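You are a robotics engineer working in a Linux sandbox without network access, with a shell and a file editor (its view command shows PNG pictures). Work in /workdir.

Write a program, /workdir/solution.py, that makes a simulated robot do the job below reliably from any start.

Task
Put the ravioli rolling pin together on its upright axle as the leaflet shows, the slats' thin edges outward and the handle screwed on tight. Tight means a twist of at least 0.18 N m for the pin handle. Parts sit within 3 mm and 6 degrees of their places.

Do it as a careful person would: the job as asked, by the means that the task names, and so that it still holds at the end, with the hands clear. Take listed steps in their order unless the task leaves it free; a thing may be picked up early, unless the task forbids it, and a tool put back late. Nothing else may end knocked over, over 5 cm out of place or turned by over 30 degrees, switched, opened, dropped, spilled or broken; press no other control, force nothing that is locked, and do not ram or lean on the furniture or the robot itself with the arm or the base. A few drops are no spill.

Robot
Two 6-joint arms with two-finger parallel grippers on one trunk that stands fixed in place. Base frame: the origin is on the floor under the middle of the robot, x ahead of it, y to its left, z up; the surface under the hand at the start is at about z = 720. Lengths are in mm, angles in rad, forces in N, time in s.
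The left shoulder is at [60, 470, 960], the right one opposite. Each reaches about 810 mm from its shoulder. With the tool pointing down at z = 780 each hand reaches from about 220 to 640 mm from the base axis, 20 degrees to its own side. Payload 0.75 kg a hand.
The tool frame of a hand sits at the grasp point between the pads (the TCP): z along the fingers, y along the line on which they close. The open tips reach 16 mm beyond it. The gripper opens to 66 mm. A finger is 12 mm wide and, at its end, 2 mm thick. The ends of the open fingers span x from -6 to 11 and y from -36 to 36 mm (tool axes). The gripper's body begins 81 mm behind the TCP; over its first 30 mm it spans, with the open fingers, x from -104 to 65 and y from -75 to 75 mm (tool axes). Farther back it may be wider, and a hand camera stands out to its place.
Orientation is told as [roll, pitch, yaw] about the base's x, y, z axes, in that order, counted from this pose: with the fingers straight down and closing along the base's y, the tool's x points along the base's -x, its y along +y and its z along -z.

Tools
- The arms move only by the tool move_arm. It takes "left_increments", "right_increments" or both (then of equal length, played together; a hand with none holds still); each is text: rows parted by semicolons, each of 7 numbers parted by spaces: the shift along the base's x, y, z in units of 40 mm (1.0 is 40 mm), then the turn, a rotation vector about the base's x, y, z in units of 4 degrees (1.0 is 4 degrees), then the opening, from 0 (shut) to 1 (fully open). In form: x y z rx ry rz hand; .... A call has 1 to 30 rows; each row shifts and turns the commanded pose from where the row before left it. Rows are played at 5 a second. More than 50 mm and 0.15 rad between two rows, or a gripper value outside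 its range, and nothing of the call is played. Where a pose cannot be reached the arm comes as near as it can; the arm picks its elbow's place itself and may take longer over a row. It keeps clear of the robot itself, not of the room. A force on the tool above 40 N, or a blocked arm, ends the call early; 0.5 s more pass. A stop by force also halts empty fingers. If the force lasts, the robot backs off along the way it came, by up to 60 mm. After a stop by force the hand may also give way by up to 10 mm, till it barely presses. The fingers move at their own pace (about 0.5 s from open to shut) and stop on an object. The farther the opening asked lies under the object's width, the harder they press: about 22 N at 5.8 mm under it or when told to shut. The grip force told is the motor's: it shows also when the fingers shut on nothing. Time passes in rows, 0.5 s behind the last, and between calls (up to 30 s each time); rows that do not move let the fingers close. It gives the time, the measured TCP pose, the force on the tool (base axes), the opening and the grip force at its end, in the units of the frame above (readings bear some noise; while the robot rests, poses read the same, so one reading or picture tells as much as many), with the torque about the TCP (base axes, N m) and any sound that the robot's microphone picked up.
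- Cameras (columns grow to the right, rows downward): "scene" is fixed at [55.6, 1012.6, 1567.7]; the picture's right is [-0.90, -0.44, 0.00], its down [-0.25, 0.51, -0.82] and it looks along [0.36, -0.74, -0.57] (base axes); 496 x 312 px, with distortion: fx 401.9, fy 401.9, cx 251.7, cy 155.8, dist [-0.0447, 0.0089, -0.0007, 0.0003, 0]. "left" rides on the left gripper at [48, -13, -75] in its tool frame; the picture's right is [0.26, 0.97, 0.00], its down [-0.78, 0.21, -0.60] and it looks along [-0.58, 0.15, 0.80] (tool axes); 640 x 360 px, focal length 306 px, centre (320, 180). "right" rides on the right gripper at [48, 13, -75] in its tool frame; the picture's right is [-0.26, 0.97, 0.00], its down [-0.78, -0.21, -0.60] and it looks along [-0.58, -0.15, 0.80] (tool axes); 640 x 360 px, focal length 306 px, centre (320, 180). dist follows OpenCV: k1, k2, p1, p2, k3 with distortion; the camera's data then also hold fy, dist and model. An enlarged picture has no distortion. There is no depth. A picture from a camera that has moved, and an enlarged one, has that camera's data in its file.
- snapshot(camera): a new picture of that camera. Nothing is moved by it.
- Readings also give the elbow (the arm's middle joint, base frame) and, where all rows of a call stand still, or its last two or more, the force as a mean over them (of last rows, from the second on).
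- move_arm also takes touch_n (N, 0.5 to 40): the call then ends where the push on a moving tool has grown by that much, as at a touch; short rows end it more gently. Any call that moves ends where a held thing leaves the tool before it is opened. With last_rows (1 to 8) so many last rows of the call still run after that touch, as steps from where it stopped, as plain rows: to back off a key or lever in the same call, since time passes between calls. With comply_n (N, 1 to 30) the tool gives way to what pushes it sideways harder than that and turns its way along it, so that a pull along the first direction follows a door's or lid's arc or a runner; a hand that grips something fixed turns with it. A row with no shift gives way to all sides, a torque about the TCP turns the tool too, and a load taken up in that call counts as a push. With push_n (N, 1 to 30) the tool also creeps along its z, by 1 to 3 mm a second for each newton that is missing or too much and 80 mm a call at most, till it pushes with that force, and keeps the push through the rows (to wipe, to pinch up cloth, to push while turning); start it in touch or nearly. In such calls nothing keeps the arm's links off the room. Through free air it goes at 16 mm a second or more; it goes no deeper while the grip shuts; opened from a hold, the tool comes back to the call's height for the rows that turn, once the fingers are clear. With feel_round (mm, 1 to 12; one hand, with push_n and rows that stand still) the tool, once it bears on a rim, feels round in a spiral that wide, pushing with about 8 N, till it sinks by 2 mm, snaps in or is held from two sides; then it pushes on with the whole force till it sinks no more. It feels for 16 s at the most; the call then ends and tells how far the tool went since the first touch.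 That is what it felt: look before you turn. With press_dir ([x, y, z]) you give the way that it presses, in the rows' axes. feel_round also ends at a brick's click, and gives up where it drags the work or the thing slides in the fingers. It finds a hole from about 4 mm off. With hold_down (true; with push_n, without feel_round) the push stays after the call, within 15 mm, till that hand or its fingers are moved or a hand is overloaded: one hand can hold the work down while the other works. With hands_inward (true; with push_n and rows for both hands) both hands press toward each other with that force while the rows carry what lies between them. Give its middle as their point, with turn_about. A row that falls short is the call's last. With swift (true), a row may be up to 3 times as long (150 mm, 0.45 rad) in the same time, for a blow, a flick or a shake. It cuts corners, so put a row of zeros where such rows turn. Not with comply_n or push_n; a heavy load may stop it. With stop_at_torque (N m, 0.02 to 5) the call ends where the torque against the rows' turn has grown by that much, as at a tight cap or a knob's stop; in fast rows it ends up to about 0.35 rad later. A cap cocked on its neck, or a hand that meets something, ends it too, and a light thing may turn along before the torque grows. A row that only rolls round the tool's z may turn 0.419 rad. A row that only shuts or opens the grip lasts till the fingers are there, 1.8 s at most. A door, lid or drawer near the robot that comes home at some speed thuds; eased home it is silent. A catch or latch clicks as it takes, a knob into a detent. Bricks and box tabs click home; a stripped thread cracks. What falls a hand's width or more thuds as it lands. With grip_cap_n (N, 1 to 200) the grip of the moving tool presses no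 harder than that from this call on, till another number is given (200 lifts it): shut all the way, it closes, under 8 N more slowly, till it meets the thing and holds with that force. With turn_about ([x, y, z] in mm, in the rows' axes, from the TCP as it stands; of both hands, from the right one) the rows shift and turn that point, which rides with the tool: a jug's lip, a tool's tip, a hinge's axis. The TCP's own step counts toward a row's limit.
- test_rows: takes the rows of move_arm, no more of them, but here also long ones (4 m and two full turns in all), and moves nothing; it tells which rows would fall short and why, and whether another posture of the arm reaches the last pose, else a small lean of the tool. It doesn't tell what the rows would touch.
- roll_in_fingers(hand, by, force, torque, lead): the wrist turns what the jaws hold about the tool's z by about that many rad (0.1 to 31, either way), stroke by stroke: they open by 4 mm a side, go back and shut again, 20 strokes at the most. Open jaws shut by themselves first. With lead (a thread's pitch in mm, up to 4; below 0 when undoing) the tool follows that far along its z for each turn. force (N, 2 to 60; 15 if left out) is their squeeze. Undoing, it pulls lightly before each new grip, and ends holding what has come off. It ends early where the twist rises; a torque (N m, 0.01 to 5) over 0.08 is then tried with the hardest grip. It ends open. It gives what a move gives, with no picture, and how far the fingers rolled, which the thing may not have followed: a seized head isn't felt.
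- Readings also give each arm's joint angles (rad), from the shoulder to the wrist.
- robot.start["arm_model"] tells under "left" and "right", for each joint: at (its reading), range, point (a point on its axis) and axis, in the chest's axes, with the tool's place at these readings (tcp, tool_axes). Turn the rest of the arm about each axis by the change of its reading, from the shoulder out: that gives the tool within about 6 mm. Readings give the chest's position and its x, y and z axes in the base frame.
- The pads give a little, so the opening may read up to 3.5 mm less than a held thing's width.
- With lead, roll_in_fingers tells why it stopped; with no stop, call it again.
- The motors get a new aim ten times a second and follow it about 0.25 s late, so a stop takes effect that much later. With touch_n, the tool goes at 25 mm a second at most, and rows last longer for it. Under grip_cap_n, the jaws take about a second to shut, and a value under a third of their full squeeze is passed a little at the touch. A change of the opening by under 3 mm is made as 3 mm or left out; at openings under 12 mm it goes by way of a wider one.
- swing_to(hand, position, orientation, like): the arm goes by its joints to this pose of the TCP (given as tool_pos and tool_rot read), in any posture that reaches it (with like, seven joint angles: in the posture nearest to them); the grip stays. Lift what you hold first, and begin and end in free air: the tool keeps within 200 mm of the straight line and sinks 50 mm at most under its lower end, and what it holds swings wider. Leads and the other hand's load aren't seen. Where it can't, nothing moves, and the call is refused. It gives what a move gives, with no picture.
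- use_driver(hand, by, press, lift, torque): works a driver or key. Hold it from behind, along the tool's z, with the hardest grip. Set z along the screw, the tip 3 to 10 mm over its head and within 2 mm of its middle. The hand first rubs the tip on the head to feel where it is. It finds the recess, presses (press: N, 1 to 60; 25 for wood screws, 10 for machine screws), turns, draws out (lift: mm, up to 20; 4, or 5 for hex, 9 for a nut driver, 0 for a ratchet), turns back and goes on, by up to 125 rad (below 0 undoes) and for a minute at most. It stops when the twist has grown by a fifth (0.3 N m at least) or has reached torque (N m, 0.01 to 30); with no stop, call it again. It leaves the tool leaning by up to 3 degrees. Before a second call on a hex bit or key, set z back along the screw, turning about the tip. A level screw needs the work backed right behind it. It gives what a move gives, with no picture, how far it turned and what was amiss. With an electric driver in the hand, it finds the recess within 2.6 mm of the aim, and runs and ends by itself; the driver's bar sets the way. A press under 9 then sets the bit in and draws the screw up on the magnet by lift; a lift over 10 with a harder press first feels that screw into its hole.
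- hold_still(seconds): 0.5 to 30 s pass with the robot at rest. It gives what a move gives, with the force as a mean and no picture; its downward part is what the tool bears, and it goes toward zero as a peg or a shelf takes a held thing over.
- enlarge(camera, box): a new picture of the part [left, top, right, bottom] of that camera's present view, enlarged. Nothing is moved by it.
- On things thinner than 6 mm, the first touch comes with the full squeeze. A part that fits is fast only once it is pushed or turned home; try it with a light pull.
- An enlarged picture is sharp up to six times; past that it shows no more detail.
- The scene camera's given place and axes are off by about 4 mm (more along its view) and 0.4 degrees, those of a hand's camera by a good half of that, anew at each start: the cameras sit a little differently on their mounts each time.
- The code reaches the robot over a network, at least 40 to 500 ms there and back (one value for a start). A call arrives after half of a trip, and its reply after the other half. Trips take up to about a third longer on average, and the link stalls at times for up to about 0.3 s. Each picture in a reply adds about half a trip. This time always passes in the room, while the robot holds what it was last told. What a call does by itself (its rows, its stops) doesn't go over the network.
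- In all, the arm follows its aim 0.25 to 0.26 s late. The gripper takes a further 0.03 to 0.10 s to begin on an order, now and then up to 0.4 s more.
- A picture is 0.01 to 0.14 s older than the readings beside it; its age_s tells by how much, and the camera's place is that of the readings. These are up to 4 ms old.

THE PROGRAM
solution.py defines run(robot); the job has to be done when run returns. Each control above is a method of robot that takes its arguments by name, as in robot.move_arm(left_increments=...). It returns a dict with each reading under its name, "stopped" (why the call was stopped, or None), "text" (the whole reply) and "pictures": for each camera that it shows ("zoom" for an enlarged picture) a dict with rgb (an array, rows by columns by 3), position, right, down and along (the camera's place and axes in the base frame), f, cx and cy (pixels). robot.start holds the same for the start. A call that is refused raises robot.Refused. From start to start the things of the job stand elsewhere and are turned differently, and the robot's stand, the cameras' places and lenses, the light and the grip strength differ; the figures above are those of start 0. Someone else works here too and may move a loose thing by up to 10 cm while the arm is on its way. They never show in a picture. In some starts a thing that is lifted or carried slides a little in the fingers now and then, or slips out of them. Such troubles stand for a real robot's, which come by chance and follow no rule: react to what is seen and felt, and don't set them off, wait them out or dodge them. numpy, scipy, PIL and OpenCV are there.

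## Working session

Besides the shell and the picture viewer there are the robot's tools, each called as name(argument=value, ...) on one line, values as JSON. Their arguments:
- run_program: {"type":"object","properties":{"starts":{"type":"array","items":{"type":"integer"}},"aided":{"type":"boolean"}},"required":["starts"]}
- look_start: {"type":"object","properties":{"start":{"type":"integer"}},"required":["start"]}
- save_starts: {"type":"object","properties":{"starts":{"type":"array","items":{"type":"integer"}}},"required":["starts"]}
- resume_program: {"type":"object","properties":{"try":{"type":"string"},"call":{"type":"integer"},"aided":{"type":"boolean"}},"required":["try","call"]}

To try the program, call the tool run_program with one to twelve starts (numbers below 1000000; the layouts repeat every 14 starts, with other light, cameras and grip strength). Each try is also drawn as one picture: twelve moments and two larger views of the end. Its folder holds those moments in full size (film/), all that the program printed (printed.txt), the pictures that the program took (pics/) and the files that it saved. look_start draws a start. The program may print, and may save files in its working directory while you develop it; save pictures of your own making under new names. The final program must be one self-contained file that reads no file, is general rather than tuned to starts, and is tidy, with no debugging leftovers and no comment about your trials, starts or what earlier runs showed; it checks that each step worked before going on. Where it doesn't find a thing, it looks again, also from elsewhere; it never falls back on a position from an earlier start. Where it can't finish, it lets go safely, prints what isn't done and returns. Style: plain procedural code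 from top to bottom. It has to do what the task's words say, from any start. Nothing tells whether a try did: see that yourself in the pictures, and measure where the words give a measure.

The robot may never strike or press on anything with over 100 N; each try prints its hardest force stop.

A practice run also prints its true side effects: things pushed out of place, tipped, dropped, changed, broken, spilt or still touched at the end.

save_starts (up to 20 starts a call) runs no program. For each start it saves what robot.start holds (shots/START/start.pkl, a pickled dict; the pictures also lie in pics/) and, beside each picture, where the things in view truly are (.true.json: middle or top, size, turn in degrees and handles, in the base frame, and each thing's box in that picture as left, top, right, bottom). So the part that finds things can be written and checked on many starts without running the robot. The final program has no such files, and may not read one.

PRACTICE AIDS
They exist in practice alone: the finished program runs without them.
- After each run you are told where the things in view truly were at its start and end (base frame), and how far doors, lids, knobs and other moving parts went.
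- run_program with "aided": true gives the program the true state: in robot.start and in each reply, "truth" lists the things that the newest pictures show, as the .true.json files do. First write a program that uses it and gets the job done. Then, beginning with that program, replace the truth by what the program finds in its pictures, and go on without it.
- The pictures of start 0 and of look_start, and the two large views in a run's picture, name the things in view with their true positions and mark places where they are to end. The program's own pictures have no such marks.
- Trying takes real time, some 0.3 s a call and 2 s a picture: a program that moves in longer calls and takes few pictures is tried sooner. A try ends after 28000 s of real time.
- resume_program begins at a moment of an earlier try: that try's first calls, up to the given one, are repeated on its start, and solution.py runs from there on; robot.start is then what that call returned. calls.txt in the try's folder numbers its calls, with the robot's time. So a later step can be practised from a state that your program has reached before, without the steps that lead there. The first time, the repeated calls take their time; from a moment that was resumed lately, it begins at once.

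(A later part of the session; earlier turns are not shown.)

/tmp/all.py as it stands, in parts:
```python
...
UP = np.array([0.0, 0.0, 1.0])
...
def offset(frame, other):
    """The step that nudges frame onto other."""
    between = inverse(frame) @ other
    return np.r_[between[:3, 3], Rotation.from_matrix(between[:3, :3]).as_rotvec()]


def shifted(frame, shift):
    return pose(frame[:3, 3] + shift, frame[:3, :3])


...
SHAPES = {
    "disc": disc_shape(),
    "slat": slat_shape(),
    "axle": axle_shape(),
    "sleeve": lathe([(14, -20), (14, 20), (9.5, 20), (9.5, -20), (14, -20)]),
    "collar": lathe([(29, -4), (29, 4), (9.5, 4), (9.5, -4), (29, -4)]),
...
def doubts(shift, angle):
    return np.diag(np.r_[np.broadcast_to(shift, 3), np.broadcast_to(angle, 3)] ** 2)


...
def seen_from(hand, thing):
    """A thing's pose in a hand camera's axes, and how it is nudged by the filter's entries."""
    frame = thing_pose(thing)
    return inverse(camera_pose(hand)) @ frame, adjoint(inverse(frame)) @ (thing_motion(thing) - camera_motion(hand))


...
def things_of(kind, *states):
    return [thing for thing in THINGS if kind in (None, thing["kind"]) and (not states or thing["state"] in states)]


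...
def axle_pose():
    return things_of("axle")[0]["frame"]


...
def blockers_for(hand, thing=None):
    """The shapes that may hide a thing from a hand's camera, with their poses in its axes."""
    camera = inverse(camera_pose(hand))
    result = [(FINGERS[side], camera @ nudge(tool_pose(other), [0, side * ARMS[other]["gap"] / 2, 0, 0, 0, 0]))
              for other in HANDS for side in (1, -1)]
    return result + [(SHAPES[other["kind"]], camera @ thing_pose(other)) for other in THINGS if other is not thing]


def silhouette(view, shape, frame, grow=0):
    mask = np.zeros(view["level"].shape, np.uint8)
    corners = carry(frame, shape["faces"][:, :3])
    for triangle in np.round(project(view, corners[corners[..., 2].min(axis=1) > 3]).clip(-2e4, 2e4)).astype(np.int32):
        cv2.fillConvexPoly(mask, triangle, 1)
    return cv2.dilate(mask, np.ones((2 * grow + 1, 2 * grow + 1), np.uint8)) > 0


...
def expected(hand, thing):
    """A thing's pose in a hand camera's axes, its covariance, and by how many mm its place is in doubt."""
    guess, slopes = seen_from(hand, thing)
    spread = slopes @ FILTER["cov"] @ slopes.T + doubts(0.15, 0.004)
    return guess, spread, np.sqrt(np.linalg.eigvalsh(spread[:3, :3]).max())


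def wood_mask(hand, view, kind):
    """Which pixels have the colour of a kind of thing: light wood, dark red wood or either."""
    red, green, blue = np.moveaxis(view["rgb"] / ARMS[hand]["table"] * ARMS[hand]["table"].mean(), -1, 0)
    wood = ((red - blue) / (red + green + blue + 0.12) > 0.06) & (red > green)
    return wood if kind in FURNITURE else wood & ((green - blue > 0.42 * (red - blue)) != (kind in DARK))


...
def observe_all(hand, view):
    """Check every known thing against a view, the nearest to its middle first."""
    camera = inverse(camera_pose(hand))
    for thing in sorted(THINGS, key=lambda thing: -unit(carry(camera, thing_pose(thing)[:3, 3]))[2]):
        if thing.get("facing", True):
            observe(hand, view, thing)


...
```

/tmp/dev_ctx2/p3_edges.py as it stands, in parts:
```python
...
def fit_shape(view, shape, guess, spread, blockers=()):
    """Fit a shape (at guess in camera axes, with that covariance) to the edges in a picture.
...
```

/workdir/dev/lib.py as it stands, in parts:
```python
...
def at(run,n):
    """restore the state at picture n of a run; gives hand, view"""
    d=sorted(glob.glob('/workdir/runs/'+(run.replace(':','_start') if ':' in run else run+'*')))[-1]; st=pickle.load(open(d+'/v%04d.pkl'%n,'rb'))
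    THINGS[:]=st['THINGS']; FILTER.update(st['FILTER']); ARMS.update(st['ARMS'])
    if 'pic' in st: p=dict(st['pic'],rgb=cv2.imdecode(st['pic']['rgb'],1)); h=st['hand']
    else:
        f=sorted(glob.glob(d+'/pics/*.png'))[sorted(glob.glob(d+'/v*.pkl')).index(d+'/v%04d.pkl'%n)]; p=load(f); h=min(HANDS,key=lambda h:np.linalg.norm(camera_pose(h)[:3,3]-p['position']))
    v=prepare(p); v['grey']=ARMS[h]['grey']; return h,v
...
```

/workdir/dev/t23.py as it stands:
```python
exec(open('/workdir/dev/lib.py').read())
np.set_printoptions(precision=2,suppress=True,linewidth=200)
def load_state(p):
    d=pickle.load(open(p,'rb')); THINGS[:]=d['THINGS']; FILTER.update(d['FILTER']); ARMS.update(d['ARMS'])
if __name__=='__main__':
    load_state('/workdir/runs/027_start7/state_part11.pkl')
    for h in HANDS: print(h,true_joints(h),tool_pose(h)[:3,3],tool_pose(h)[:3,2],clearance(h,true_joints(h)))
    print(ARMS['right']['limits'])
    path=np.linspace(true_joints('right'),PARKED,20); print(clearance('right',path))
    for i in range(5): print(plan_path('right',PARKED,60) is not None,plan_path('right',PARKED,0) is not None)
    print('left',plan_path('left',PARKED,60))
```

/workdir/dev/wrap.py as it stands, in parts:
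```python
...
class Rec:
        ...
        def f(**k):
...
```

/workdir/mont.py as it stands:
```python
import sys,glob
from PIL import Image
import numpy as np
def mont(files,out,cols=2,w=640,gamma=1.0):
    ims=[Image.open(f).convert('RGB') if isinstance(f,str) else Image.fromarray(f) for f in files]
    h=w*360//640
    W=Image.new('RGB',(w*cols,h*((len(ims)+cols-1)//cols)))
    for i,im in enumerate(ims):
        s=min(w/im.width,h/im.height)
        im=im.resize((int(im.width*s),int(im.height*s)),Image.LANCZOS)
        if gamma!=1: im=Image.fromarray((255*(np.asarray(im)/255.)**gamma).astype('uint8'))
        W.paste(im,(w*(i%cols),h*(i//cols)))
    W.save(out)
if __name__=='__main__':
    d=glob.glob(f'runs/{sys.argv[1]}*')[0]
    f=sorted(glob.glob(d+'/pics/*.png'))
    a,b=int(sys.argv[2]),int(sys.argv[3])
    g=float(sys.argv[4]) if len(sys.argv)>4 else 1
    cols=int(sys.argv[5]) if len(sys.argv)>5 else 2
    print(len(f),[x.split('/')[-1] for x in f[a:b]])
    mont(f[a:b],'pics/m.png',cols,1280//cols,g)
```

```bash
cd /workdir && for s in 14 15 17 19 20 21 22 23 24 25 26 27; do echo "== $s"; grep -h "TROUBLE\|NOTE\|STOPPED\|REFUSED\|Traceback\|twists\|dragged" runs/028_start$s/say.txt | cut -c1-190 | head -30; done
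```

```text
== 14
[851 1317s] twists 26.42 [-2. -3.  2.  1.  1.  1.  1.  3.  0.  3.  1. -1.  0.  2.  5.  2. -3.  3.  3. -1.  8. -1.  6. 20. 23. 23. 21.]
== 15
[283 469s] dragged [-31.7  20.9   0. ] [-26.   22.2   8.5] 0 dis[-1,5,1] sle[-1,5,1] dis[1,4,0] sle[-1,5,1] dis[-1,5,1] sle[-1,6,0] dis[-1,5,1] sla[-3,4,-1] sla[-2,5,0] sla[-2,4,-1] sla[-1,5
[866 1614s] twists 27.11 [ 3. 11.  5.  9. 10.  5.  7.  7.  9.  7.  4.  7.  1.  6. 10.  7. -1.  6.  3.  4.  5.  4. -1. 14. 34. 30. 32. 25.]
== 17
[133 174s] STOPPED swing_to stopped (right hand): the held thing left the tool; the commanded pose is now the measured one
[133 174s] NOTE swing_to ['stopped (right hand) the held thing left the tool; the commanded pose is now the ']
[133 174s] TROUBLE the disc slipped out of the fingers
[432 555s] dragged [-33.1  18.7   0. ] [-24.9  16.9   9.2] 0 dis[4,1,0] sle[4,1,1] dis[4,1,1] sle[4,1,1] dis[4,1,1] sle[4,1,0] dis[4,1,1] sla[4,-2,-1] sla[5,-1,-1] sla[3,-3,-1] sla[5,-3,-1] 
[690 916s] REFUSED swing_to it found no way there; nothing moved
[863 1305s] twists 27.06 [ 7.  5.  9.  9.  9.  6.  9.  5. 11.  7.  6.  9.  5.  5.  2.  4.  8.  5.  7.  1. 11.  5.  3. 13. 30. 31. 30. 31.]
== 19
[399 509s] dragged [-31.  22.   0.] [-23.9  23.9   8.5] 0 dis[6,6,0] sle[6,6,1] dis[7,5,0] sle[6,7,1] dis[6,6,1] sle[7,6,1] dis[6,6,1] sla[4,5,0] sla[5,6,0] sla[5,5,0] sla[6,5,0] col[2,7,0] 
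[853 1125s] REFUSED swing_to it found no way there; nothing moved
[926 1386s] twists 26.46 [ 1.  7.  3.  5.  5.  5.  4.  4.  5.  3. -3. -1.  3.  5.  3.  5.  4.  1.  6.  1.  3.  3.  6. 15. 34. 33. 33.]
== 20
[416 542s] dragged [-30.   23.3   0. ] [-22.5  19.1   9.3] 0 dis[0,-5,0] sle[1,-5,0] dis[0,-4,1] sle[0,-5,1] dis[0,-5,0] sle[0,-4,1] dis[0,-5,0] sla[0,-4,0] sla[1,-5,-1] sla[0,-4,0] sla[0,-4
[627 841s] REFUSED swing_to it found no way there; nothing moved
[790 1067s] TROUBLE the handle is not where it was
[912 1422s] twists 23.82 [ 2.  1. -0. -3.  2.  2.  4.  3.  4.  2.  1.  3. -1.  5. -0.  4.  1.  1. -1.  3. -1.  3. -1. 19. 14. 10. 18. 17. 10.  9.  5. 18.  6. 17.  3.]
[923 1436s] TROUBLE the handle does not get down and tight
[967 1544s] twists 3.04 [10. 10.  9.  8. 27. 26. 30. 27.]
== 21
[266 438s] REFUSED swing_to it found no way there; nothing moved
[380 622s] dragged [-35.5  13.5   0. ] [-29.8  15.8   7.9] 0 dis[-7,9,0] sle[-7,9,1] dis[-7,10,0] sle[-7,9,1] dis[-7,10,1] sle[-7,9,1] dis[-7,9,0] sla[-12,9,0] sla[-10,10,0] sla[-10,9,-1] sl
[482 794s] REFUSED swing_to it found no way there; nothing moved
[484 796s] REFUSED swing_to it found no way there; nothing moved
[577 979s] REFUSED swing_to it found no way there; nothing moved
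[925 1710s] twists 26.36 [ 9.  8. 12. 12.  9.  9.  8.  9.  9.  8. 10. 11. 10.  9.  9.  6. 10.  8.  8.  7.  7.  7. 11. 13. 40. 24. 25.]
== 22
[46 57s] TROUBLE the disc is not where it was
[496 642s] dragged [-32.1  20.4   0. ] [-26.   13.8   9.6] 0 sle[2,-7,1] dis[2,-7,0] sle[2,-7,1] dis[2,-8,0] sle[2,-7,1] dis[2,-8,0] sla[4,-6,0] sla[5,-7,0] sla[4,-7,-1] sla[4,-7,0] col[4,-8
[910 1213s] REFUSED swing_to it found no way there; nothing moved
[995 1499s] twists 26.19 [ 8. 10.  8.  8.  6.  6. 11.  5.  5.  8.  5.  6.  3.  7.  7.  7.  7. 12. 10.  7.  8.  6.  7. 22. 30. 23. 26.]
== 23
[262 347s] TROUBLE the disc lies wrong in the fingers
[265 350s] TROUBLE the disc lies wrong in the fingers
[449 584s] dragged [ 0.   0.  21.7] [ 0.1 -2.2  7.9] 0 dis[-3,3,0] sle[-3,3,1] dis[-3,3,0] sle[-3,3,1] dis[-3,2,0] sle[-3,3,1] dis[-3,3,0] sla[0,1,0] sla[3,1,0] sla[1,-3,-1] sla[5,-2,0] col[
[479 622s] REFUSED swing_to it found no way there; nothing moved
[556 739s] dragged [-31.9  23.   -7.9] [-28.5  15.2  -6.3] 0 dis[-3,3,0] sle[-3,3,0] dis[-3,3,0] sle[-3,3,1] dis[-3,3,0] sle[-3,3,0] dis[-3,3,0] sla[-4,1,0] sla[-2,3,-1] sla[-3,3,0] sla[-3,2
[717 964s] TROUBLE the slat is not on the axle
[816 1077s] REFUSED swing_to it found no way there; nothing moved
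[858 1131s] REFUSED swing_to it found no way there; nothing moved
[912 1203s] TROUBLE the slat won't go into its notch
[1165 1512s] TROUBLE no hand can reach the slat
[1165 1512s] TROUBLE no hand can reach the slat
[1165 1512s] TROUBLE no hand can reach the slat
[1165 1512s] TROUBLE no hand can reach the slat
[1165 1512s] TROUBLE no hand can reach the slat
[1165 1512s] TROUBLE no hand can reach the slat
[1165 1512s] TROUBLE no hand can reach the slat
[1165 1512s] TROUBLE no hand can reach the slat
[1165 1512s] TROUBLE no hand can reach the slat
== 24
[381 504s] dragged [-32.5  19.6   0. ] [-25.5  13.9   9.8] 0 dis[-8,4,1] sle[-9,4,1] dis[-8,4,1] sle[-8,4,1] dis[-8,4,0] sle[-9,5,0] dis[-8,4,0] sla[-10,3,-1] sla[-10,3,-1] sla[-10,2,-1] sla
[632 862s] TROUBLE the pin did not turn as it should
[688 938s] REFUSED swing_to it found no way there; nothing moved
[756 1031s] TROUBLE the slat won't go into its notch
[814 1102s] TROUBLE the slat lies wrong in the fingers
[816 1105s] TROUBLE the slat lies wrong in the fingers
[840 1132s] TROUBLE the slat lies wrong in the fingers
[842 1135s] TROUBLE the slat lies wrong in the fingers
[990 1304s] TROUBLE the slat can't be taken as needed
[1119 1451s] TROUBLE the slat can't be taken as needed
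[1268 1626s] TROUBLE the slat can't be taken as needed
== 25
[297 450s] dragged [-33.4  18.2   0. ] [-27.3  12.6   9.7] 0 dis[1,-6,0] sle[2,-6,0] dis[0,-6,0] sle[1,-6,1] dis[1,-5,0] sle[1,-6,1] dis[1,-5,0] sla[2,-4,0] sla[2,-5,0] sla[1,-5,0] sla[2,-4,
[530 799s] REFUSED swing_to it found no way there; nothing moved
[602 917s] TROUBLE the slat jams in the holder
[839 1280s] STOPPED swing_to stopped (left hand): the held thing left the tool; the commanded pose is now the measured one
[839 1280s] NOTE swing_to ['heard thud', 'stopped (left hand) the held thing left the tool; the commanded pose is now the ']
[839 1280s] TROUBLE the handle slipped out of the fingers
[847 1292s] TROUBLE the handle is not on the axle
[989 1686s] twists 26.99 [ 7.  6. 10.  5.  4.  7.  8.  8.  8.  6.  9.  7.  6.  5.  7.  6.  6.  0.  7.  7.  7.  4.  7. 14. 15. 19. 16. 19. 17.]
== 26
[323 435s] dragged [-32.4  19.9   0. ] [-23.4  16.9   8.7] 0 dis[-1,1,0] sle[-1,1,1] dis[-1,1,0] sle[0,1,0] dis[-1,2,0] sle[0,2,0] dis[0,1,0] sla[-1,1,-1] sla[-1,1,-1] sla[0,0,0] sla[0,2,0] 
[489 656s] TROUBLE the slat jams in the holder
[993 1545s] twists 26.54 [ 6.  4.  6.  6.  6.  1.  1. -0.  7.  7.  8.  8.  6.  9.  6.  9. 10.  6.  7.  8. 11. 10. 10. 22. 26. 32. 25.]
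== 27
[83 118s] TROUBLE the sleeve is not where it was
[521 740s] REFUSED swing_to it found no way there; nothing moved
[905 1458s] twists 26.36 [-7.  5.  6.  5.  7.  6.  7.  8.  9.  7.  5.  6.  8.  8.  8.  5.  8.  6. 10.  5. 13.  5.  6. 11. 34. 36. 30.]
```

```bash
cd /workdir && awk -F'[][ ]' '$2>=660 && $2<=800' runs/028_start23/say.txt | cut -c1-220 | head -150
```

```text
[660 882s]   obs r slat held True share 0.97 274 [-0.4  0.7 -0.7] [ 0.2 -0.  -0. ]
[660 882s]   obs r disc placed True share 0.87 156 [ 0.2  0.3 -0. ] [-0.2  0.  -0.1]
[660 882s] lowest 125.49
[668 893s]   settle 1.48 -> 0.81 in 8
[669 895s] dip 248 239 246.67 [-0.2  0.9 -7.5 -0.3 -0.  -0.2] [0.0, -0.1, 1.9]
[671 899s]   settle 6.85 -> 1.28 in 1
[673 900s]   obs r slat held True share 0.99 266 [ 0.9  0.6 -0.2] [ 0.2 -0.2  0.1]
[673 900s]   obs r disc placed True share 0.91 185 [0.  0.7 0.3] [-0.2  0.1 -0.2]
[677 906s]   settle 1.92 -> 0.89 in 4
[683 913s]   obs r slat held True share 0.94 271 [-0.6 -2.8  1.4] [-0.7  0.2 -0.1]
[683 913s]   obs r disc placed True share 0.77 164 [ 0.8 -1.2 -0.6] [ 0.1 -0.   0.1]
[684 914s]   settle 2.62 -> 0.89 in 1
[685 914s]   obs r slat held True share 1.00 295 [-0.2  0.3  0.2] [ 0.  0. -0.]
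[685 914s]   obs r disc placed True share 0.78 173 [ 0.  -0.2  0.4] [ 0.1  0.1 -0. ]
[685 914s] lowest 125.49
[695 929s]   settle 1.24 -> 1.45 in 10
[696 931s] dip 248 239 237.25 [ 0.9  1.   1.9 -0.5 -0.4 -0.1] [-5.4, 2.5, -4.5]
[697 934s] pass 200 0 184 184.15 [-1.   1.3  0.   0.2 -0.1 -0.1] [1.4, -1.6, 4.0]
[698 938s] pass 152 0 135 134.57 [ 0.5  1.4  0.6  0.1 -0.1 -0. ] [0.8, 1.3, 2.9]
[703 945s] pressed 1.70 [2.0, -1.0, 4.0]
[717 964s] TROUBLE the slat is not on the axle
[772 1024s] facing [[ 21. 300.]
[773 1024s] facing [[ 11. 200.]
[774 1024s] facing [[  9. 200.]
[777 1027s] facing [[ 12.   0.]
[778 1027s] facing [[ 20. 300.]
[779 1027s] facing [[  1.   0.]
[779 1027s] direct slat 2.30 [488.3 149.6 803.4]
[789 1042s]   settle 30.77 -> 1.05 in 3
[790 1042s]   obs l slat stored True share 0.77 277 [-0.5 -0.1 -0.3] [ 0.1 -0.1 -0.2]
[793 1046s]   settle 12.94 -> 0.35 in 3
[794 1046s]   obs l slat stored True share 0.80 265 [ 0.1 -0.6 -0.7] [ 0.1 -0.1 -0.1]
[795 1048s]   settle 2.17 -> 0.56 in 1
[797 1050s] gap slat 12.30 32.30
[798 1054s] burden 4.12
[798 1054s] seat 1.90 [0.5 0.6 0.8 1.  1.  2. ]
```

```bash
cd /workdir && ls runs/028_start23/v0[67]*.jpg | sed 's/.*v0//;s/.jpg//' | tr '\n' ' '; cat v.py; python3 v.py 028:23 685 720 2
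```

```text
617 624 629 632 634 644 647 651 657 660 673 683 685 706 713 717 721 724 727 729 731 733 735 737 741 744 746 749 752 756 758 760 762 764 767 771 772 773 774 776 777 778 779 785 790 794 import sys,glob
from mont import mont
r=sys.argv[1]; r=r.replace(':','_start') if ':' in r else r+'*'
d=sorted(glob.glob('runs/'+r))[-1]
a,b=int(sys.argv[2]),int(sys.argv[3]); cols=int(sys.argv[4]) if len(sys.argv)>4 else 2
f=[x for x in sorted(glob.glob(d+'/v*.jpg')) if a<=int(x[-8:-4])<=b]
print([x[-8:-4] for x in f]); mont(f,'pics/m.png',cols,min(640,1440//cols))
['0685', '0706', '0713', '0717']
```

View /workdir/pics/m.png

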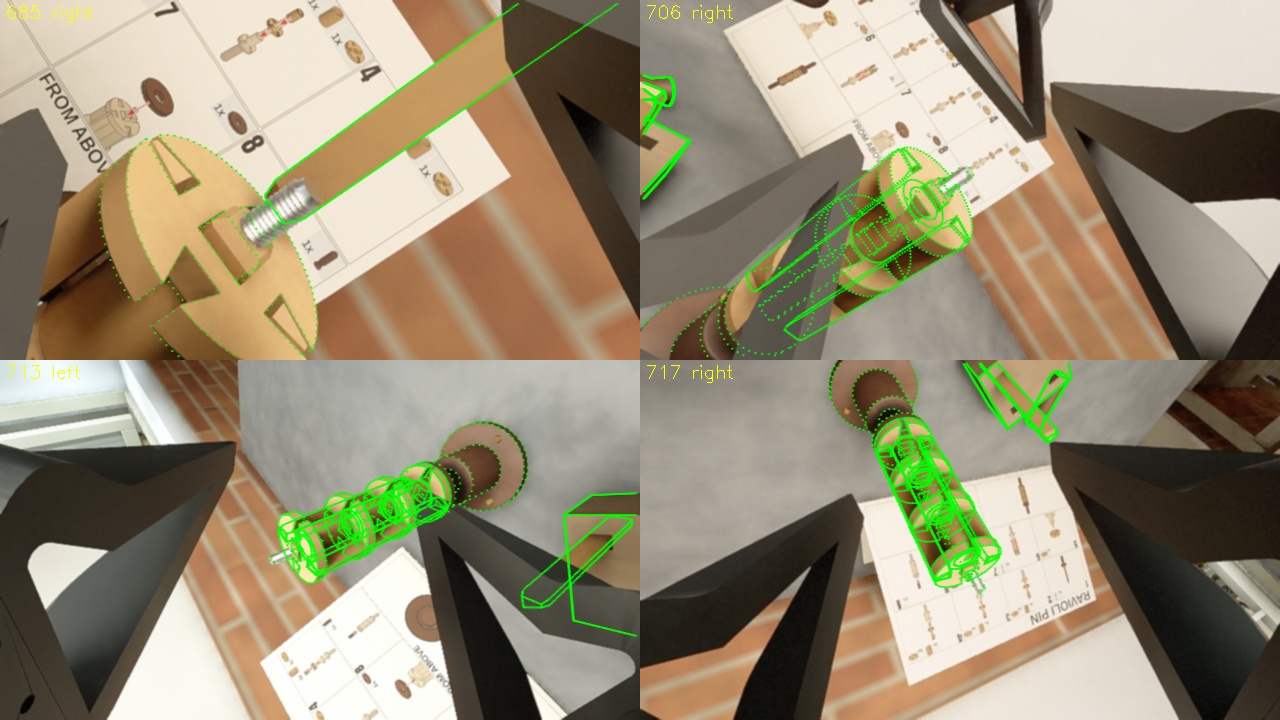

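```bash
cd /workdir && export OMP_NUM_THREADS=1 && cat dev/p3_edges.py | sed -n 1,170p; cat > /tmp/a.py <<'E'
exec(open('/workdir/dev/lib.py').read())
np.set_printoptions(precision=2,suppress=True,linewidth=200)
h,v=at('028:23',706); sl=things_of('slat','placed')[-1]; seat=sl['seat']; print(seat, sl['missed'])
g,S,_=expected(h,sl); f=fit_shape(v,SHAPES['slat'],g,S,blockers_for(h,sl)); print(f and (f['share'],f['count']))
for n in (713,717):
    h,view=at('028:23',n)
    observe_all(h,view)
    colour, blockers = wood_mask(h, view, 'slat'), blockers_for(h)
    for lift in [0,8,56,104]:
        guess = seen_from(h, {"hand": None, "frame": axle_pose() @ shifted(seat, lift * UP)})[0]
        fit = fit_shape(view, SHAPES['slat'], guess, doubts([1.5, 1.5, 0.8], 0.04), blockers)
        print(n,lift,fit and (fit['share'],fit['count'],colour[silhouette(view, SHAPES['slat'], fit["frame"])].mean(),offset(guess,fit['frame'])))
E
python3 /tmp/a.py
```

```text
# ---------------------------------------------------------------- fitting shapes to pictures

DICE = np.random.default_rng(0)


def prepare(picture):
    """A picture with what the fits need: its colours, and how much warmer than grey they are."""
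    rgb = cv2.GaussianBlur(picture["rgb"].astype(np.float32) / 255, (0, 0), 0.8)
    level = rgb.mean(axis=2)
    warmth = (rgb[..., 0] - rgb[..., 2]) / (3 * level + 0.12)
    return {"rgb": rgb, "level": level, "warmth": warmth, "f": picture["f"],
            "centre": np.array([picture["cx"], picture["cy"]]) - 0.5, "size": np.array(level.shape[::-1]),
            "read": pose(picture["position"], Rotation.from_matrix(
                np.array([picture["right"], picture["down"], picture["along"]]).T).as_matrix())}


def project(view, points):
    return points[..., :2] / np.maximum(points[..., 2:], 1.0) * view["f"] + view["centre"]


def sample(image, pixels):
    flat = pixels.reshape(len(pixels), -1, 2).astype(np.float32)
    values = cv2.remap(image, flat, None, cv2.INTER_LINEAR, borderMode=cv2.BORDER_REPLICATE)
    return values.reshape(pixels.shape[:-1] + image.shape[2:])


def hidden(points, shape, frame):
    """Which points (camera axes) lie behind a shape that stands at frame."""
    eye = inverse(frame)[:3, 3]
    facing = np.einsum("ij,ij->i", eye - shape["faces"][:, 0], shape["faces"][:, 3]) > 1e-6
    corners = carry(frame, shape["faces"][facing, :3])
    if len(corners) == 0:
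        return np.zeros(len(points), bool)
    nearer = points - 0.3 * unit(points)
    shares = (np.linalg.inv(corners.transpose(0, 2, 1)).reshape(-1, 3) @ nearer.T).reshape(len(corners), 3, -1)
    behind = (shares.min(axis=1) > 0) & (shares.sum(axis=1) > 1)
    return shape["signs"][facing] @ behind > 0.5


def outline(view, shape, frame, blockers=(), count=260):
    """Points on the visible edges of a shape, their directions, and which are on its silhouette.

    On the silhouette the direction is such that edge_normals points away from the shape.
    """
    start, end, first, second = shape["edges"].transpose(1, 0, 2)
    sight = inverse(frame)[:3, 3] - start
    front = np.c_[np.einsum("ij,ij->i", sight, first), np.einsum("ij,ij->i", sight, second)] > 0
    rim = front[:, 0] != front[:, 1]
    used = rim | (front[:, 0] & (np.einsum("ij,ij->i", first, second) < 0.83))
    start, end, rim, outward = start[used], end[used], rim[used], (first + second)[used]
    lengths = np.r_[0, np.cumsum(np.linalg.norm(np.cross(end - start, unit(sight[used])), axis=1) + 1e-9)]
    places = np.interp((np.arange(6 * count) + 0.5) * lengths[-1] / (6 * count), lengths, np.arange(len(lengths)))
    index = places.astype(int)
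    points = start[index] + (places - index)[:, None] * (end - start)[index]
    pixels = project(view, carry(frame, points))
    keep = np.flatnonzero(((pixels > 3) & (pixels < view["size"] - 4)).all(axis=1) & (carry(frame, points)[:, 2] > 15))
    keep = keep[::max(1, len(keep) // count)]
    for other, where in [(shape, frame), *blockers]:
        keep = keep[~hidden(carry(frame, points[keep]), other, where)]
    index = index[keep]
    along = unit(end - start)[index]
    along *= np.sign(np.einsum("ij,ij->i", np.cross(along, sight[used][index]), outward[index]) + 1e-12)[:, None]
    return points[keep], along, rim[index]


def edge_normals(view, frame, points, along):
    pixels = project(view, carry(frame, points))
    tangent = unit(project(view, carry(frame, points + 0.1 * along)) - pixels)
    return pixels, np.c_[-tangent[:, 1], tangent[:, 0]]


def edge_strength(view, pixels, normals, rim, span):
    """How much the picture looks like a part's edge across these pixels (0 to 1).

    pixels is edges x trials x 2. A silhouette counts more where the inside is the warmer side.
    """
    inner, outer = pixels - span * normals[:, None], pixels + span * normals[:, None]
    levels = sample(view["level"], inner), sample(view["level"], outer)
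    contrast = abs(levels[0] - levels[1]) / (levels[0] + levels[1] + 0.1)
    warmer = sample(view["warmth"], inner) - sample(view["warmth"], outer)
    wooden = np.clip((sample(view["warmth"], inner) - view.get("grey", 0)) / 0.06, 0.25, 1)
    return wooden * np.tanh(4 * contrast + np.where(rim[:, None], 8 * np.maximum(warmer, 0), 0))


def search_pose(view, frame, spread, points, along, rim):
    """The nudge within a covariance that lays the edges best on the picture, from coarse to fine."""
    few = slice(None, None, max(1, len(points) // 70))
    pixels, normals = edge_normals(view, frame, points[few], along[few])
    root = np.linalg.cholesky(spread)
    slopes = pixel_slopes(view, frame, points[few]) @ root
    _, sizes, axes = np.linalg.svd(np.einsum("ni,nij->nj", normals, slopes), full_matrices=False)
    sizes, slopes = sizes / np.sqrt(len(pixels)) + 1e-9, slopes @ axes.T
    span = max(1.5, 0.45 * sizes[:2].mean())
    trials = np.vstack([np.zeros(6), 1.3 * DICE.normal(size=(int(np.clip(150 * np.prod(1 + sizes / span), 200, 5000)), 6))])
    trials *= sizes > 0.3 * span
    while True:
        scores = edge_strength(view, pixels[:, None] + (slopes @ trials.T).transpose(0, 2, 1), normals, rim[few], span)
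        order = np.argsort(0.003 * (trials ** 2).sum(axis=1) - scores.mean(axis=0))
        if span <= 1.5:
            return root @ axes.T @ trials[order[0]]
        span = max(1.5, 0.7 * span)
        trials = np.repeat(trials[order[:40]], 25, axis=0)
        trials[np.arange(1000) % 25 > 0] += DICE.normal(size=(960, 6)) * np.minimum(0.5, 0.6 * span / sizes)


def edge_candidates(view, pixels, normals, rim, reach):
    """The four strongest edges across each pixel: their distances along the normal, and strengths."""
    steps = np.arange(-reach - 2, reach + 3)
    line = pixels[:, None] + steps[:, None] * normals[:, None]
    aside = 1.3 * normals[:, None, ::-1] * [1, -1]
    colours = sum(sample(view["rgb"], line + k * aside) for k in (-1, 0, 1))
    slope = np.linalg.norm(colours[:, 2:] - colours[:, :-2], axis=2)
    left, middle, right = slope[:, :-2], slope[:, 1:-1], slope[:, 2:]
    peak = (middle > left) & (middle >= right)
    strength = peak * edge_strength(view, line[:, 2:-2], normals, rim, 2.0)
    places = steps[2:-2] + peak * 0.5 * (left - right) / np.minimum(left - 2 * middle + right, -1e-9)
    order = np.argsort(-strength, axis=1)[:, :4]
    return np.take_along_axis(places, order, 1), np.take_along_axis(strength, order, 1)


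def pixel_slopes(view, frame, points):
    """How the pixels of points move with a nudge of their frame: points x 2 x 6."""
    seen = carry(frame, points)
    lens = np.zeros((len(points), 2, 3))
    lens[:, 0, 0] = lens[:, 1, 1] = 1
    lens[:, :, 2] = -seen[:, :2] / seen[:, 2:]
    lens = (lens * view["f"] / seen[:, 2, None, None]) @ frame[:3, :3]
    return np.concatenate([lens, np.cross(points[:, None], lens)], axis=2)


def fit_shape(view, shape, guess, spread, blockers=()):
    """Fit a shape (at guess in camera axes, with that covariance) to the edges in a picture.

    Gives its pose, what the edges alone tell (information and pull about that pose) and the
    share of its visible edges that were found; None where too little of it is in view.
    """
    points, along, rim = outline(view, shape, guess, blockers)
    if len(points) < 25:
        return None
    prior = np.linalg.inv(spread)
    frame = nudge(guess, search_pose(view, guess, spread, points, along, rim))
    scale = view["f"] / np.median(carry(guess, points)[:, 2])
    grain = 0.45 + 0.035 * scale
    for width in np.geomspace(2 + 0.3 * scale, 1.6 * grain, 4):
        points, along, rim = outline(view, shape, frame, blockers)
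        if len(points) < 25:
            return None
        origin, normals = edge_normals(view, frame, points, along)
        places, strength = edge_candidates(view, origin, normals, rim, int(2.5 * width) + 2)
        for _ in range(4):
            moved = np.einsum("ij,ij->i", project(view, carry(frame, points)) - origin, normals)
            misses = places - moved[:, None]
            support = strength / (1 + (misses / width) ** 2) ** 2
            miss = np.take_along_axis(misses, support.argmax(axis=1)[:, None], 1)[:, 0]
            support = support.max(axis=1)
            rows = np.einsum("ni,nij->nj", normals, pixel_slopes(view, frame, points))
            weights = support / grain ** 2 * min(1, 30 / len(points))
            information, pull = rows.T @ (weights[:, None] * rows), rows.T @ (weights * miss)
            step = np.linalg.solve(information + prior, pull + prior @ offset(frame, guess))
            frame = nudge(frame, step)
    found = (support > 0.12) & (abs(miss) < 1.5 * width)
    return {"frame": frame, "information": information, "pull": pull - information @ step,
            "share": found.mean(), "count": len(points)}

[[ -0.    1.    0.   -0. ]
 [ -1.   -0.    0.  -22.3]
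 [  0.    0.    1.  172. ]
 [  0.    0.    0.    1. ]] 1
None
713 0 None
713 8 None
713 56 (np.float64(0.1368421052631579), 95, np.float64(0.6392536281962682), array([-0.21, -0.65,  0.45,  0.03, -0.  , -0.  ]))
713 104 (np.float64(0.023809523809523808), 168, np.float64(0.43171200879362465), array([-0.64, -0.82,  0.  , -0.  ,  0.  , -0.  ]))
717 0 None
717 8 None
717 56 (np.float64(0.13829787234042554), 94, np.float64(0.5706396686608376), array([ 0.12, -0.65, -0.04,  0.06,  0.01,  0.01]))
717 104 (np.float64(0.09467455621301775), 169, np.float64(0.30777274311606834), array([-0.64,  2.33,  0.08,  0.03,  0.01,  0.01]))
```

```bash
cd /workdir && export OMP_NUM_THREADS=1 && cat > /tmp/a.py <<'E'
exec(open('/workdir/dev/t23.py').read().split("if __name__")[0])
for s in [14,15,17,19,20,21,22,23,24,25,26,27]:
    o=[]
    for p in (8,9,10,11):
        try: load_state('/workdir/runs/028_start%d/state_part%d.pkl'%(s,p))
        except FileNotFoundError: continue
        sl=things_of('slat','placed')[-1]; d=sl['frame'][:3,3]-axle_pose()[:3,3]
        o.append(round(np.degrees(np.arctan2(d[1],d[0]))%360))
    print(s,o)
h,v=at('028:23',706); sl=things_of('slat','placed')[-1];d=sl['frame'][:3,3]-axle_pose()[:3,3]; print(np.degrees(np.arctan2(d[1],d[0]))%360)
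E
python3 /tmp/a.py; grep -h "direct slat\|seat \|MARK\|dip 248\|pass \|pressed\|TROUBLE" runs/028_start23/say.txt | awk -F'[][ ]' '$2>=470 && $2<=1000' | cut -c1-150
```

```text
14 [182, 192, 186, 181]
15 [178, 193, 189, 189]
17 [180, 190, 191, 186]
19 [183, 187, 183, 189]
20 [181, 189, 187, 190]
21 [91, 268, 175, 190]
22 [268, 176, 179, 187]
23 [180, 100, 189]
24 [180, 187, 188]
25 [180, 195, 181, 186]
26 [181, 188, 185, 189]
27 [181, 182, 192, 190]
11.826246197865512
[488 633s] dip 248 239 236.51 [ 1.8  0.2  2.2 -0.4 -1.   0.2] [-1.9, 2.1, -0.2]
[489 637s] pass 200 0 184 185.62 [-0.6  0.8 -1.9  0.1  0.  -0.1] [3.5, -0.4, 3.7]
[490 640s] pass 152 0 137.29 140.60 [ 0.3  1.5 -3.6  0.2 -0.  -0.1] [2.1, -0.1, 3.7]
[495 649s] pressed 2.15 [0.4, 0.4, 3.4]
[498 652s] MARK part8
[556 739s] direct slat 2.84 [448.4 188.8 803.5]
[574 764s] seat 1.89 [ 1.   0.7  0.7 -1.1  1.3 -1.9]
[607 809s] dip 248 239 236.88 [ 0.2  0.3  2.2  0.5 -0.3 -0.2] [6.9, -10.5, 3.0]
[608 813s] pass 200 0 184 184.82 [-0.4  1.  -0.8  0.1  0.1  0.1] [2.2, -2.4, 2.9]
[609 816s] pass 152 0 135 136.03 [-0.6  3.2 -1.   0.2  0.1  0.1] [1.2, -2.0, 3.1]
[614 825s] pressed 1.93 [1.5, -3.0, 4.3]
[624 837s] MARK part9
[624 837s] direct slat 2.56 [528.  190.  803.7]
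[638 856s] seat 1.89 [0.5 0.6 0.8 1.  1.  2. ]
[669 895s] dip 248 239 246.67 [-0.2  0.9 -7.5 -0.3 -0.  -0.2] [0.0, -0.1, 1.9]
[696 931s] dip 248 239 237.25 [ 0.9  1.   1.9 -0.5 -0.4 -0.1] [-5.4, 2.5, -4.5]
[697 934s] pass 200 0 184 184.15 [-1.   1.3  0.   0.2 -0.1 -0.1] [1.4, -1.6, 4.0]
[698 938s] pass 152 0 135 134.57 [ 0.5  1.4  0.6  0.1 -0.1 -0. ] [0.8, 1.3, 2.9]
[703 945s] pressed 1.70 [2.0, -1.0, 4.0]
[717 964s] TROUBLE the slat is not on the axle
[779 1027s] direct slat 2.30 [488.3 149.6 803.4]
[798 1054s] seat 1.90 [0.5 0.6 0.8 1.  1.  2. ]
[834 1100s] dip 248 239 246.92 [-0.6  1.7 -7.8  0.1 -0.3 -0.5] [-3.4, 1.9, -0.2]
[846 1116s] dip 248 239 247.50 [-2.3  2.3 -8.4  0.4 -0.  -0.4] [0.9, 0.0, 3.1]
[864 1139s] dip 248 239 246.82 [-1.   1.6 -7.8 -0.2  0.3  0.1] [2.6, -0.4, 2.1]
[875 1153s] dip 248 239 247.12 [-0.7  2.1 -8.   0.2 -0.3  0. ] [10.4, -5.3, 5.8]
[897 1182s] dip 248 239 249.13 [ -0.6   2.6 -10.1   0.4  -0.8   0.1] [5.1, -0.7, 5.2]
[912 1203s] dip 248 239 247.68 [-2.   2.9 -8.6  0.1 -0.1 -0.2] [1.7, 1.2, 1.3]
[912 1203s] TROUBLE the slat won't go into its notch
```

```bash
cd /workdir && awk -F'[][ ]' '$2>=560 && $2<=900' runs/028_start24/say.txt | grep -v "settle" | cut -c1-200 | head -170
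```

```text
[564 763s]   obs l slat stored True share 0.87 177 [-0.1  0.4 -0.3] [0.  0.1 0.3]
[568 767s]   obs l slat stored True share 0.91 179 [0.  0.3 0.3] [0.  0.  0.3]
[572 772s] gap slat 12.50 23.90
[573 777s] burden 5.55
[573 777s] seat 1.90 [0.6 0.5 0.8 0.9 1.1 2.1]
[580 784s]   obs r slat held True share 0.96 278 [-0.9  1.2  1.3] [-0.3  0.6  0.7]
[585 791s]   obs r slat held True share 0.98 315 [ 1.9  0.  -0.9] [-0.1 -0.8 -0.4]
[585 791s]   obs r disc placed True share 0.89 152 [ 0.3 -0.4 -0.3] [ 0.1 -0.1  0.1]
[593 801s]   obs r slat held True share 1.00 317 [ 1.  -3.2 -2.3] [-0.1  0.5  0.4]
[593 801s]   obs r disc placed True share 0.85 161 [-0.8  0.8  0.6] [-0.2  0.2  0.1]
[593 801s] lowest 128.44
[595 805s] dip 248 239 237.35 [-0.1  0.6  1.6 -0.5 -0.7  0.1] [8.1, -5.2, 2.9]
[596 809s] pass 200 0 184 183.27 [-0.6  0.6  0.7  0.1 -0.2 -0. ] [2.7, -1.6, 3.5]
[597 812s] pass 152 0 135 135.21 [-0.9  2.4 -0.2  0.2 -0.   0.1] [2.8, -0.8, 2.7]
[602 820s] pressed 1.78 [0.3, 0.3, 5.8]
[605 823s] dis[-8,4,0] sle[-7,4,1] dis[-8,3,0] sle[-8,4,1] dis[-8,4,0] sle[-8,3,0] dis[-8,4,0] sla[-7,3,0] sla[-8,4,1] sla[-8,3,0] sla[-9,4,-1] col[-9,5,0] han[-10,5,0] axl[-8,4,0] hol[-9,5,-1]
[605 823s] MARK part10
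[620 844s] gap stud 6.60 23.90
[626 855s] gap stud 6.60 24.00
[631 862s]   obs l disc placed False share 0.43 176 [-0.9 -1.7  0.5] [ 0.1 -0.3 -2.9]
[632 862s]   obs l disc placed False share 0.41 186 [-0.8 -1.7  0.5] [ 0.1 -0.3 -7.4]
[632 862s] TROUBLE the pin did not turn as it should
[632 862s] direct slat 2.86 [500.9 200.9 803.3]
[636 867s]   obs l slat placed False share 0.40 239 [-2.5  7.4 -2.3] [ 0.5 -0.1  3.4]
[639 871s]   obs l slat stored True share 0.83 177 [-0.1  0.4 -0.4] [ 0.  -0.   0.5]
[641 872s]   obs l slat stored True share 0.88 179 [-0.1  0.4 -0.1] [ 0.  -0.1  0.3]
[643 875s] gap slat 12.50 24.30
[644 879s] burden 5.87
[644 879s] seat 1.91 [0.6 0.5 0.9 0.8 1.  2.2]
[650 885s]   obs r slat placed False share 0.56 79 [-1.2  3.  10.3] [ 0.8 -0.1  0.4]
[650 885s]   obs r slat placed False share 0.38 84 [-1.  -3.3  7.7] [-0.6 -0.3 -0.2]
[650 885s]   obs r slat held True share 0.79 284 [-0.3  2.1  0.3] [-0.1 -0.1  0.8]
[656 894s]   obs r slat held True share 0.96 317 [ 1.2 -0.1  0.4] [-0.1 -0.4 -0.7]
[656 894s]   obs r disc placed False share 0.47 157 [-0.  -0.6  0.5] [ 0.2 -0.1  0.1]
[664 904s]   obs r slat held True share 0.95 335 [ 0.2 -2.5 -2.8] [0.1 0.4 0.6]
[664 904s]   obs r disc placed False share 0.39 164 [0.8 0.3 1.4] [0.  0.5 0. ]
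[664 904s] lowest 128.44
[666 908s] dip 248 239 247.63 [-0.9  3.2 -8.6  0.  -0.2  0.3] [-4.2, 2.4, 2.3]
[670 913s]   obs r slat held True share 0.95 285 [-0.2 -0.6 -0.2] [-0.1 -0.   0.4]
[670 913s]   obs r disc placed False share 0.41 159 [1.9 0.8 1.4] [ 0.3  0.4 -1.7]
[674 919s]   obs r slat held True share 0.97 210 [0.1 2.6 0.4] [-0.1 -0.2 -1.2]
[674 919s]   obs r disc placed False share 0.43 150 [-0.7  0.4  0.2] [-0.5  0.1 -2.4]
[674 919s] lowest 125.49
[680 928s] dip 248 239 247.12 [ 3.   2.2 -8.1  0.1 -0.5  0.2] [-8.1, 5.1, -0.6]
[684 933s]   obs r slat held True share 0.98 210 [ 0.4 -0.   0.3] [ 0.  -0.1 -0.2]
[684 933s]   obs r disc placed False share 0.44 152 [-0.5  0.5  0.1] [-0.5 -0.  -2.1]
[688 938s] REFUSED swing_to it found no way there; nothing moved
[691 940s]   obs r slat held True share 0.97 271 [ 1.2 -2.  -1.8] [0.1 0.2 0.5]
[691 940s]   obs r disc placed False share 0.45 160 [1.7 0.8 1. ] [ 0.   0.2 -0.5]
[691 940s] lowest 128.44
[702 957s] dip 248 239 247.06 [ 0.1  3.1 -8.  -0.2  0.   0.1] [1.3, -0.2, 2.6]
[706 962s]   obs r slat held True share 0.98 499 [0.5 1.9 2.3] [ 0.3 -0.2  0.3]
[706 962s]   obs r disc placed False share 0.42 160 [0.5 0.2 0.8] [-0.   0.4  0.6]
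[712 970s]   obs r slat held True share 0.90 230 [-0.2  0.8 -2.1] [-0.6 -0.2 -0.9]
[712 970s]   obs r disc placed True share 0.48 149 [0.1 0.5 2.2] [ 0.1 -0.2 -6.8]
[715 973s]   obs r slat held True share 0.95 232 [-0.3 -0.   1.4] [-0.1  0.3 -0.1]
[715 973s]   obs r disc placed True share 0.49 153 [-0.2 -0.4 -0.1] [0.1 0.  0.1]
[715 973s] lowest 125.49
[725 988s] dip 248 239 246.96 [-0.   3.8 -7.9 -0.1  0.  -0.6] [-8.5, 4.6, -1.3]
[729 993s]   obs r slat held True share 0.97 310 [ 0.4 -1.  -0. ] [-0.1  0.  -0.1]
[729 993s]   obs r disc placed False share 0.45 137 [ 0.1  0.1 -0.5] [0.1 0.1 0.1]
[734 1000s]   obs r slat held True share 1.00 264 [-0.1 -1.9 -1.7] [0.  0.1 0.4]
[734 1000s]   obs r disc placed False share 0.46 159 [ 1.6 -0.   0.7] [-0.1  0.2 -2.2]
[734 1000s] lowest 128.44
[737 1005s] dip 248 239 246.30 [ 2.3  2.3 -7.3  0.1 -0.5 -0. ] [-6.8, 4.6, -0.7]
[741 1010s]   obs r slat held True share 0.97 265 [0.5 1.4 1.4] [ 0.4 -0.1  0.2]
[741 1010s]   obs r disc placed True share 0.49 149 [ 1.1 -0.1 -0. ] [ 0.3  0.5 -4.8]
[751 1023s]   obs r slat held True share 0.98 275 [0.1 0.3 0.8] [-0.3  0.  -0.4]
[751 1023s]   obs r disc placed False share 0.48 152 [-0.1  0.1  0.1] [ 0.1 -0.2  0.1]
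[751 1023s] lowest 125.49
[756 1031s] dip 248 239 248.05 [-0.5  2.5 -9.  -0.1  0.1 -0.2] [-11.5, 6.1, -2.4]
[756 1031s] TROUBLE the slat won't go into its notch
[759 1034s]   obs l slat held True share 0.90 210 [ 0.3 -0.2 -0.2] [ 0.4 -0.1 -0.1]
[764 1041s]   obs l slat held True share 0.91 211 [ 0.  -0.1 -0.2] [ 0.  -0.  -0.4]
[765 1041s]   obs l slat held True share 0.90 213 [ 0.  -0.1 -0.1] [-0.   0.  -0.5]
[767 1045s] touch 6.45
[773 1053s] direct slat 0.00 [363.9  43.2 723.4]
[780 1061s]   obs l slat loose True share 0.95 286 [-0.2  0.7 -0.7] [-0.1 -0.   0.2]
[783 1064s]   obs l slat loose True share 0.97 313 [ 0.3  0.3 -0.4] [0.1 0.  0.2]
[786 1068s] gap slat 12.90 23.60
[788 1071s]   obs l slat held True share 0.84 232 [-0.8 -0.1 -0.9] [-0.   0.9 -6.9]
[790 1072s]   obs l slat held True share 0.94 232 [ 0.2  0.3 -0.3] [-0. -0. -1.]
[791 1072s]   obs l slat held True share 0.95 233 [ 0.1  0.2 -0.2] [-0.  -0.  -0.5]
[793 1076s] touch -1.25
[799 1084s] direct slat 1.49 [356.6 112.2 723.5]
[807 1093s]   obs l slat loose True share 0.98 288 [-0.3  0.6 -0.2] [-0.1 -0.   0.3]
[810 1096s]   obs l slat loose True share 0.95 314 [ 0.   0.1 -0.3] [0.1 0.  0.3]
[813 1100s] gap slat 12.90 24.00
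[814 1102s] seat 0.00 None
[814 1102s] TROUBLE the slat lies wrong in the fingers
[816 1105s] seat 0.00 None
[816 1105s] TROUBLE the slat lies wrong in the fingers
[819 1108s]   obs l slat held True share 0.90 234 [-0.   0.3 -0.5] [ 0.1  0.3 -7.3]
[821 1109s]   obs l slat held True share 0.94 235 [ 0.1  0.2 -0.3] [-0.2  0.  -1.1]
[822 1109s]   obs l slat held True share 0.94 234 [ 0.1  0.1 -0.1] [-0.1 -0.  -0.5]
[824 1113s] touch -0.79
[828 1118s] direct slat 1.53 [346.3  96.4 723.6]
[834 1124s]   obs l slat loose True share 0.96 283 [-0.5  0.3 -0.2] [-0.   0.1  0.3]
[836 1125s]   obs l slat loose True share 0.96 311 [-0.4  0.1 -0.5] [0.  0.1 0.3]
[839 1129s] gap slat 12.90 23.40
[840 1132s] seat 0.00 None
[840 1132s] TROUBLE the slat lies wrong in the fingers
[842 1135s] seat 0.00 None
[842 1135s] TROUBLE the slat lies wrong in the fingers
[845 1138s]   obs l slat held True share 0.91 234 [ 0.2  0.4 -0.8] [-0.1  0.2 -7.8]
[847 1139s]   obs l slat held True share 0.89 234 [ 0.   0.1 -0.3] [-0.2  0.1 -0.9]
[848 1139s]   obs l slat held True share 0.89 234 [ 0.   0.  -0.1] [-0.1  0.  -0.5]
[850 1143s] touch -0.62
[854 1147s] direct slat 0.00 [337.   53.3 723.6]
[862 1156s]   obs l slat loose True share 0.95 285 [-0.1  0.1 -0.3] [0.  0.  0.3]
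[865 1159s]   obs l slat loose True share 0.95 311 [ 0.3 -0.1 -0.1] [ 0.1 -0.   0.2]
[870 1166s] gap slat 12.50 23.80
[872 1169s]   obs l slat held True share 0.88 236 [-0.5 -1.3 -1.3] [-0.5  0.6 -8.3]
[874 1170s]   obs l slat held True share 0.83 237 [ 0.  -0.  -0.1] [-0.   0.  -1.2]
[875 1170s]   obs l slat held True share 0.85 237 [ 0.1  0.  -0.1] [-0.  -0.  -0.6]
[877 1174s] touch 0.29
[883 1181s] direct slat 0.00 [364.4  46.8 723.6]
[890 1189s]   obs l slat loose True share 0.97 286 [-0.1  0.3 -0.3] [0.  0.  0.3]
[892 1190s]   obs l slat loose True share 0.98 314 [-0.1  0.2  0.1] [0.  0.  0.2]
[895 1194s] gap slat 12.50 23.60
[897 1197s]   obs l slat held True share 0.67 243 [ 0.8 -1.1 -1.8] [-1.5  0.2 -9.4]
[899 1198s]   obs l slat held True share 0.81 243 [-0.2 -0.7  0.4] [ 0.4 -0.  -3.6]
[900 1198s]   obs l slat held True share 0.89 244 [-0.1 -0.4  0.3] [ 0.2 -0.  -1.4]
```

```bash
cd /workdir && ls runs/028_start24/v0[6-8]*.jpg | sed 's/.*v0//;s/.jpg//' | tr '\n' ' '; python3 v.py 028:24 603 657 3
```

```text
605 611 615 631 632 636 639 641 646 650 656 664 670 674 684 691 706 712 715 729 734 741 751 759 764 765 771 776 780 783 788 790 791 797 803 807 810 819 821 822 828 831 834 836 845 847 848 854 858 862 865 872 874 875 881 887 890 892 897 899 ['0605', '0611', '0615', '0631', '0632', '0636', '0639', '0641', '0646', '0650', '0656']
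```

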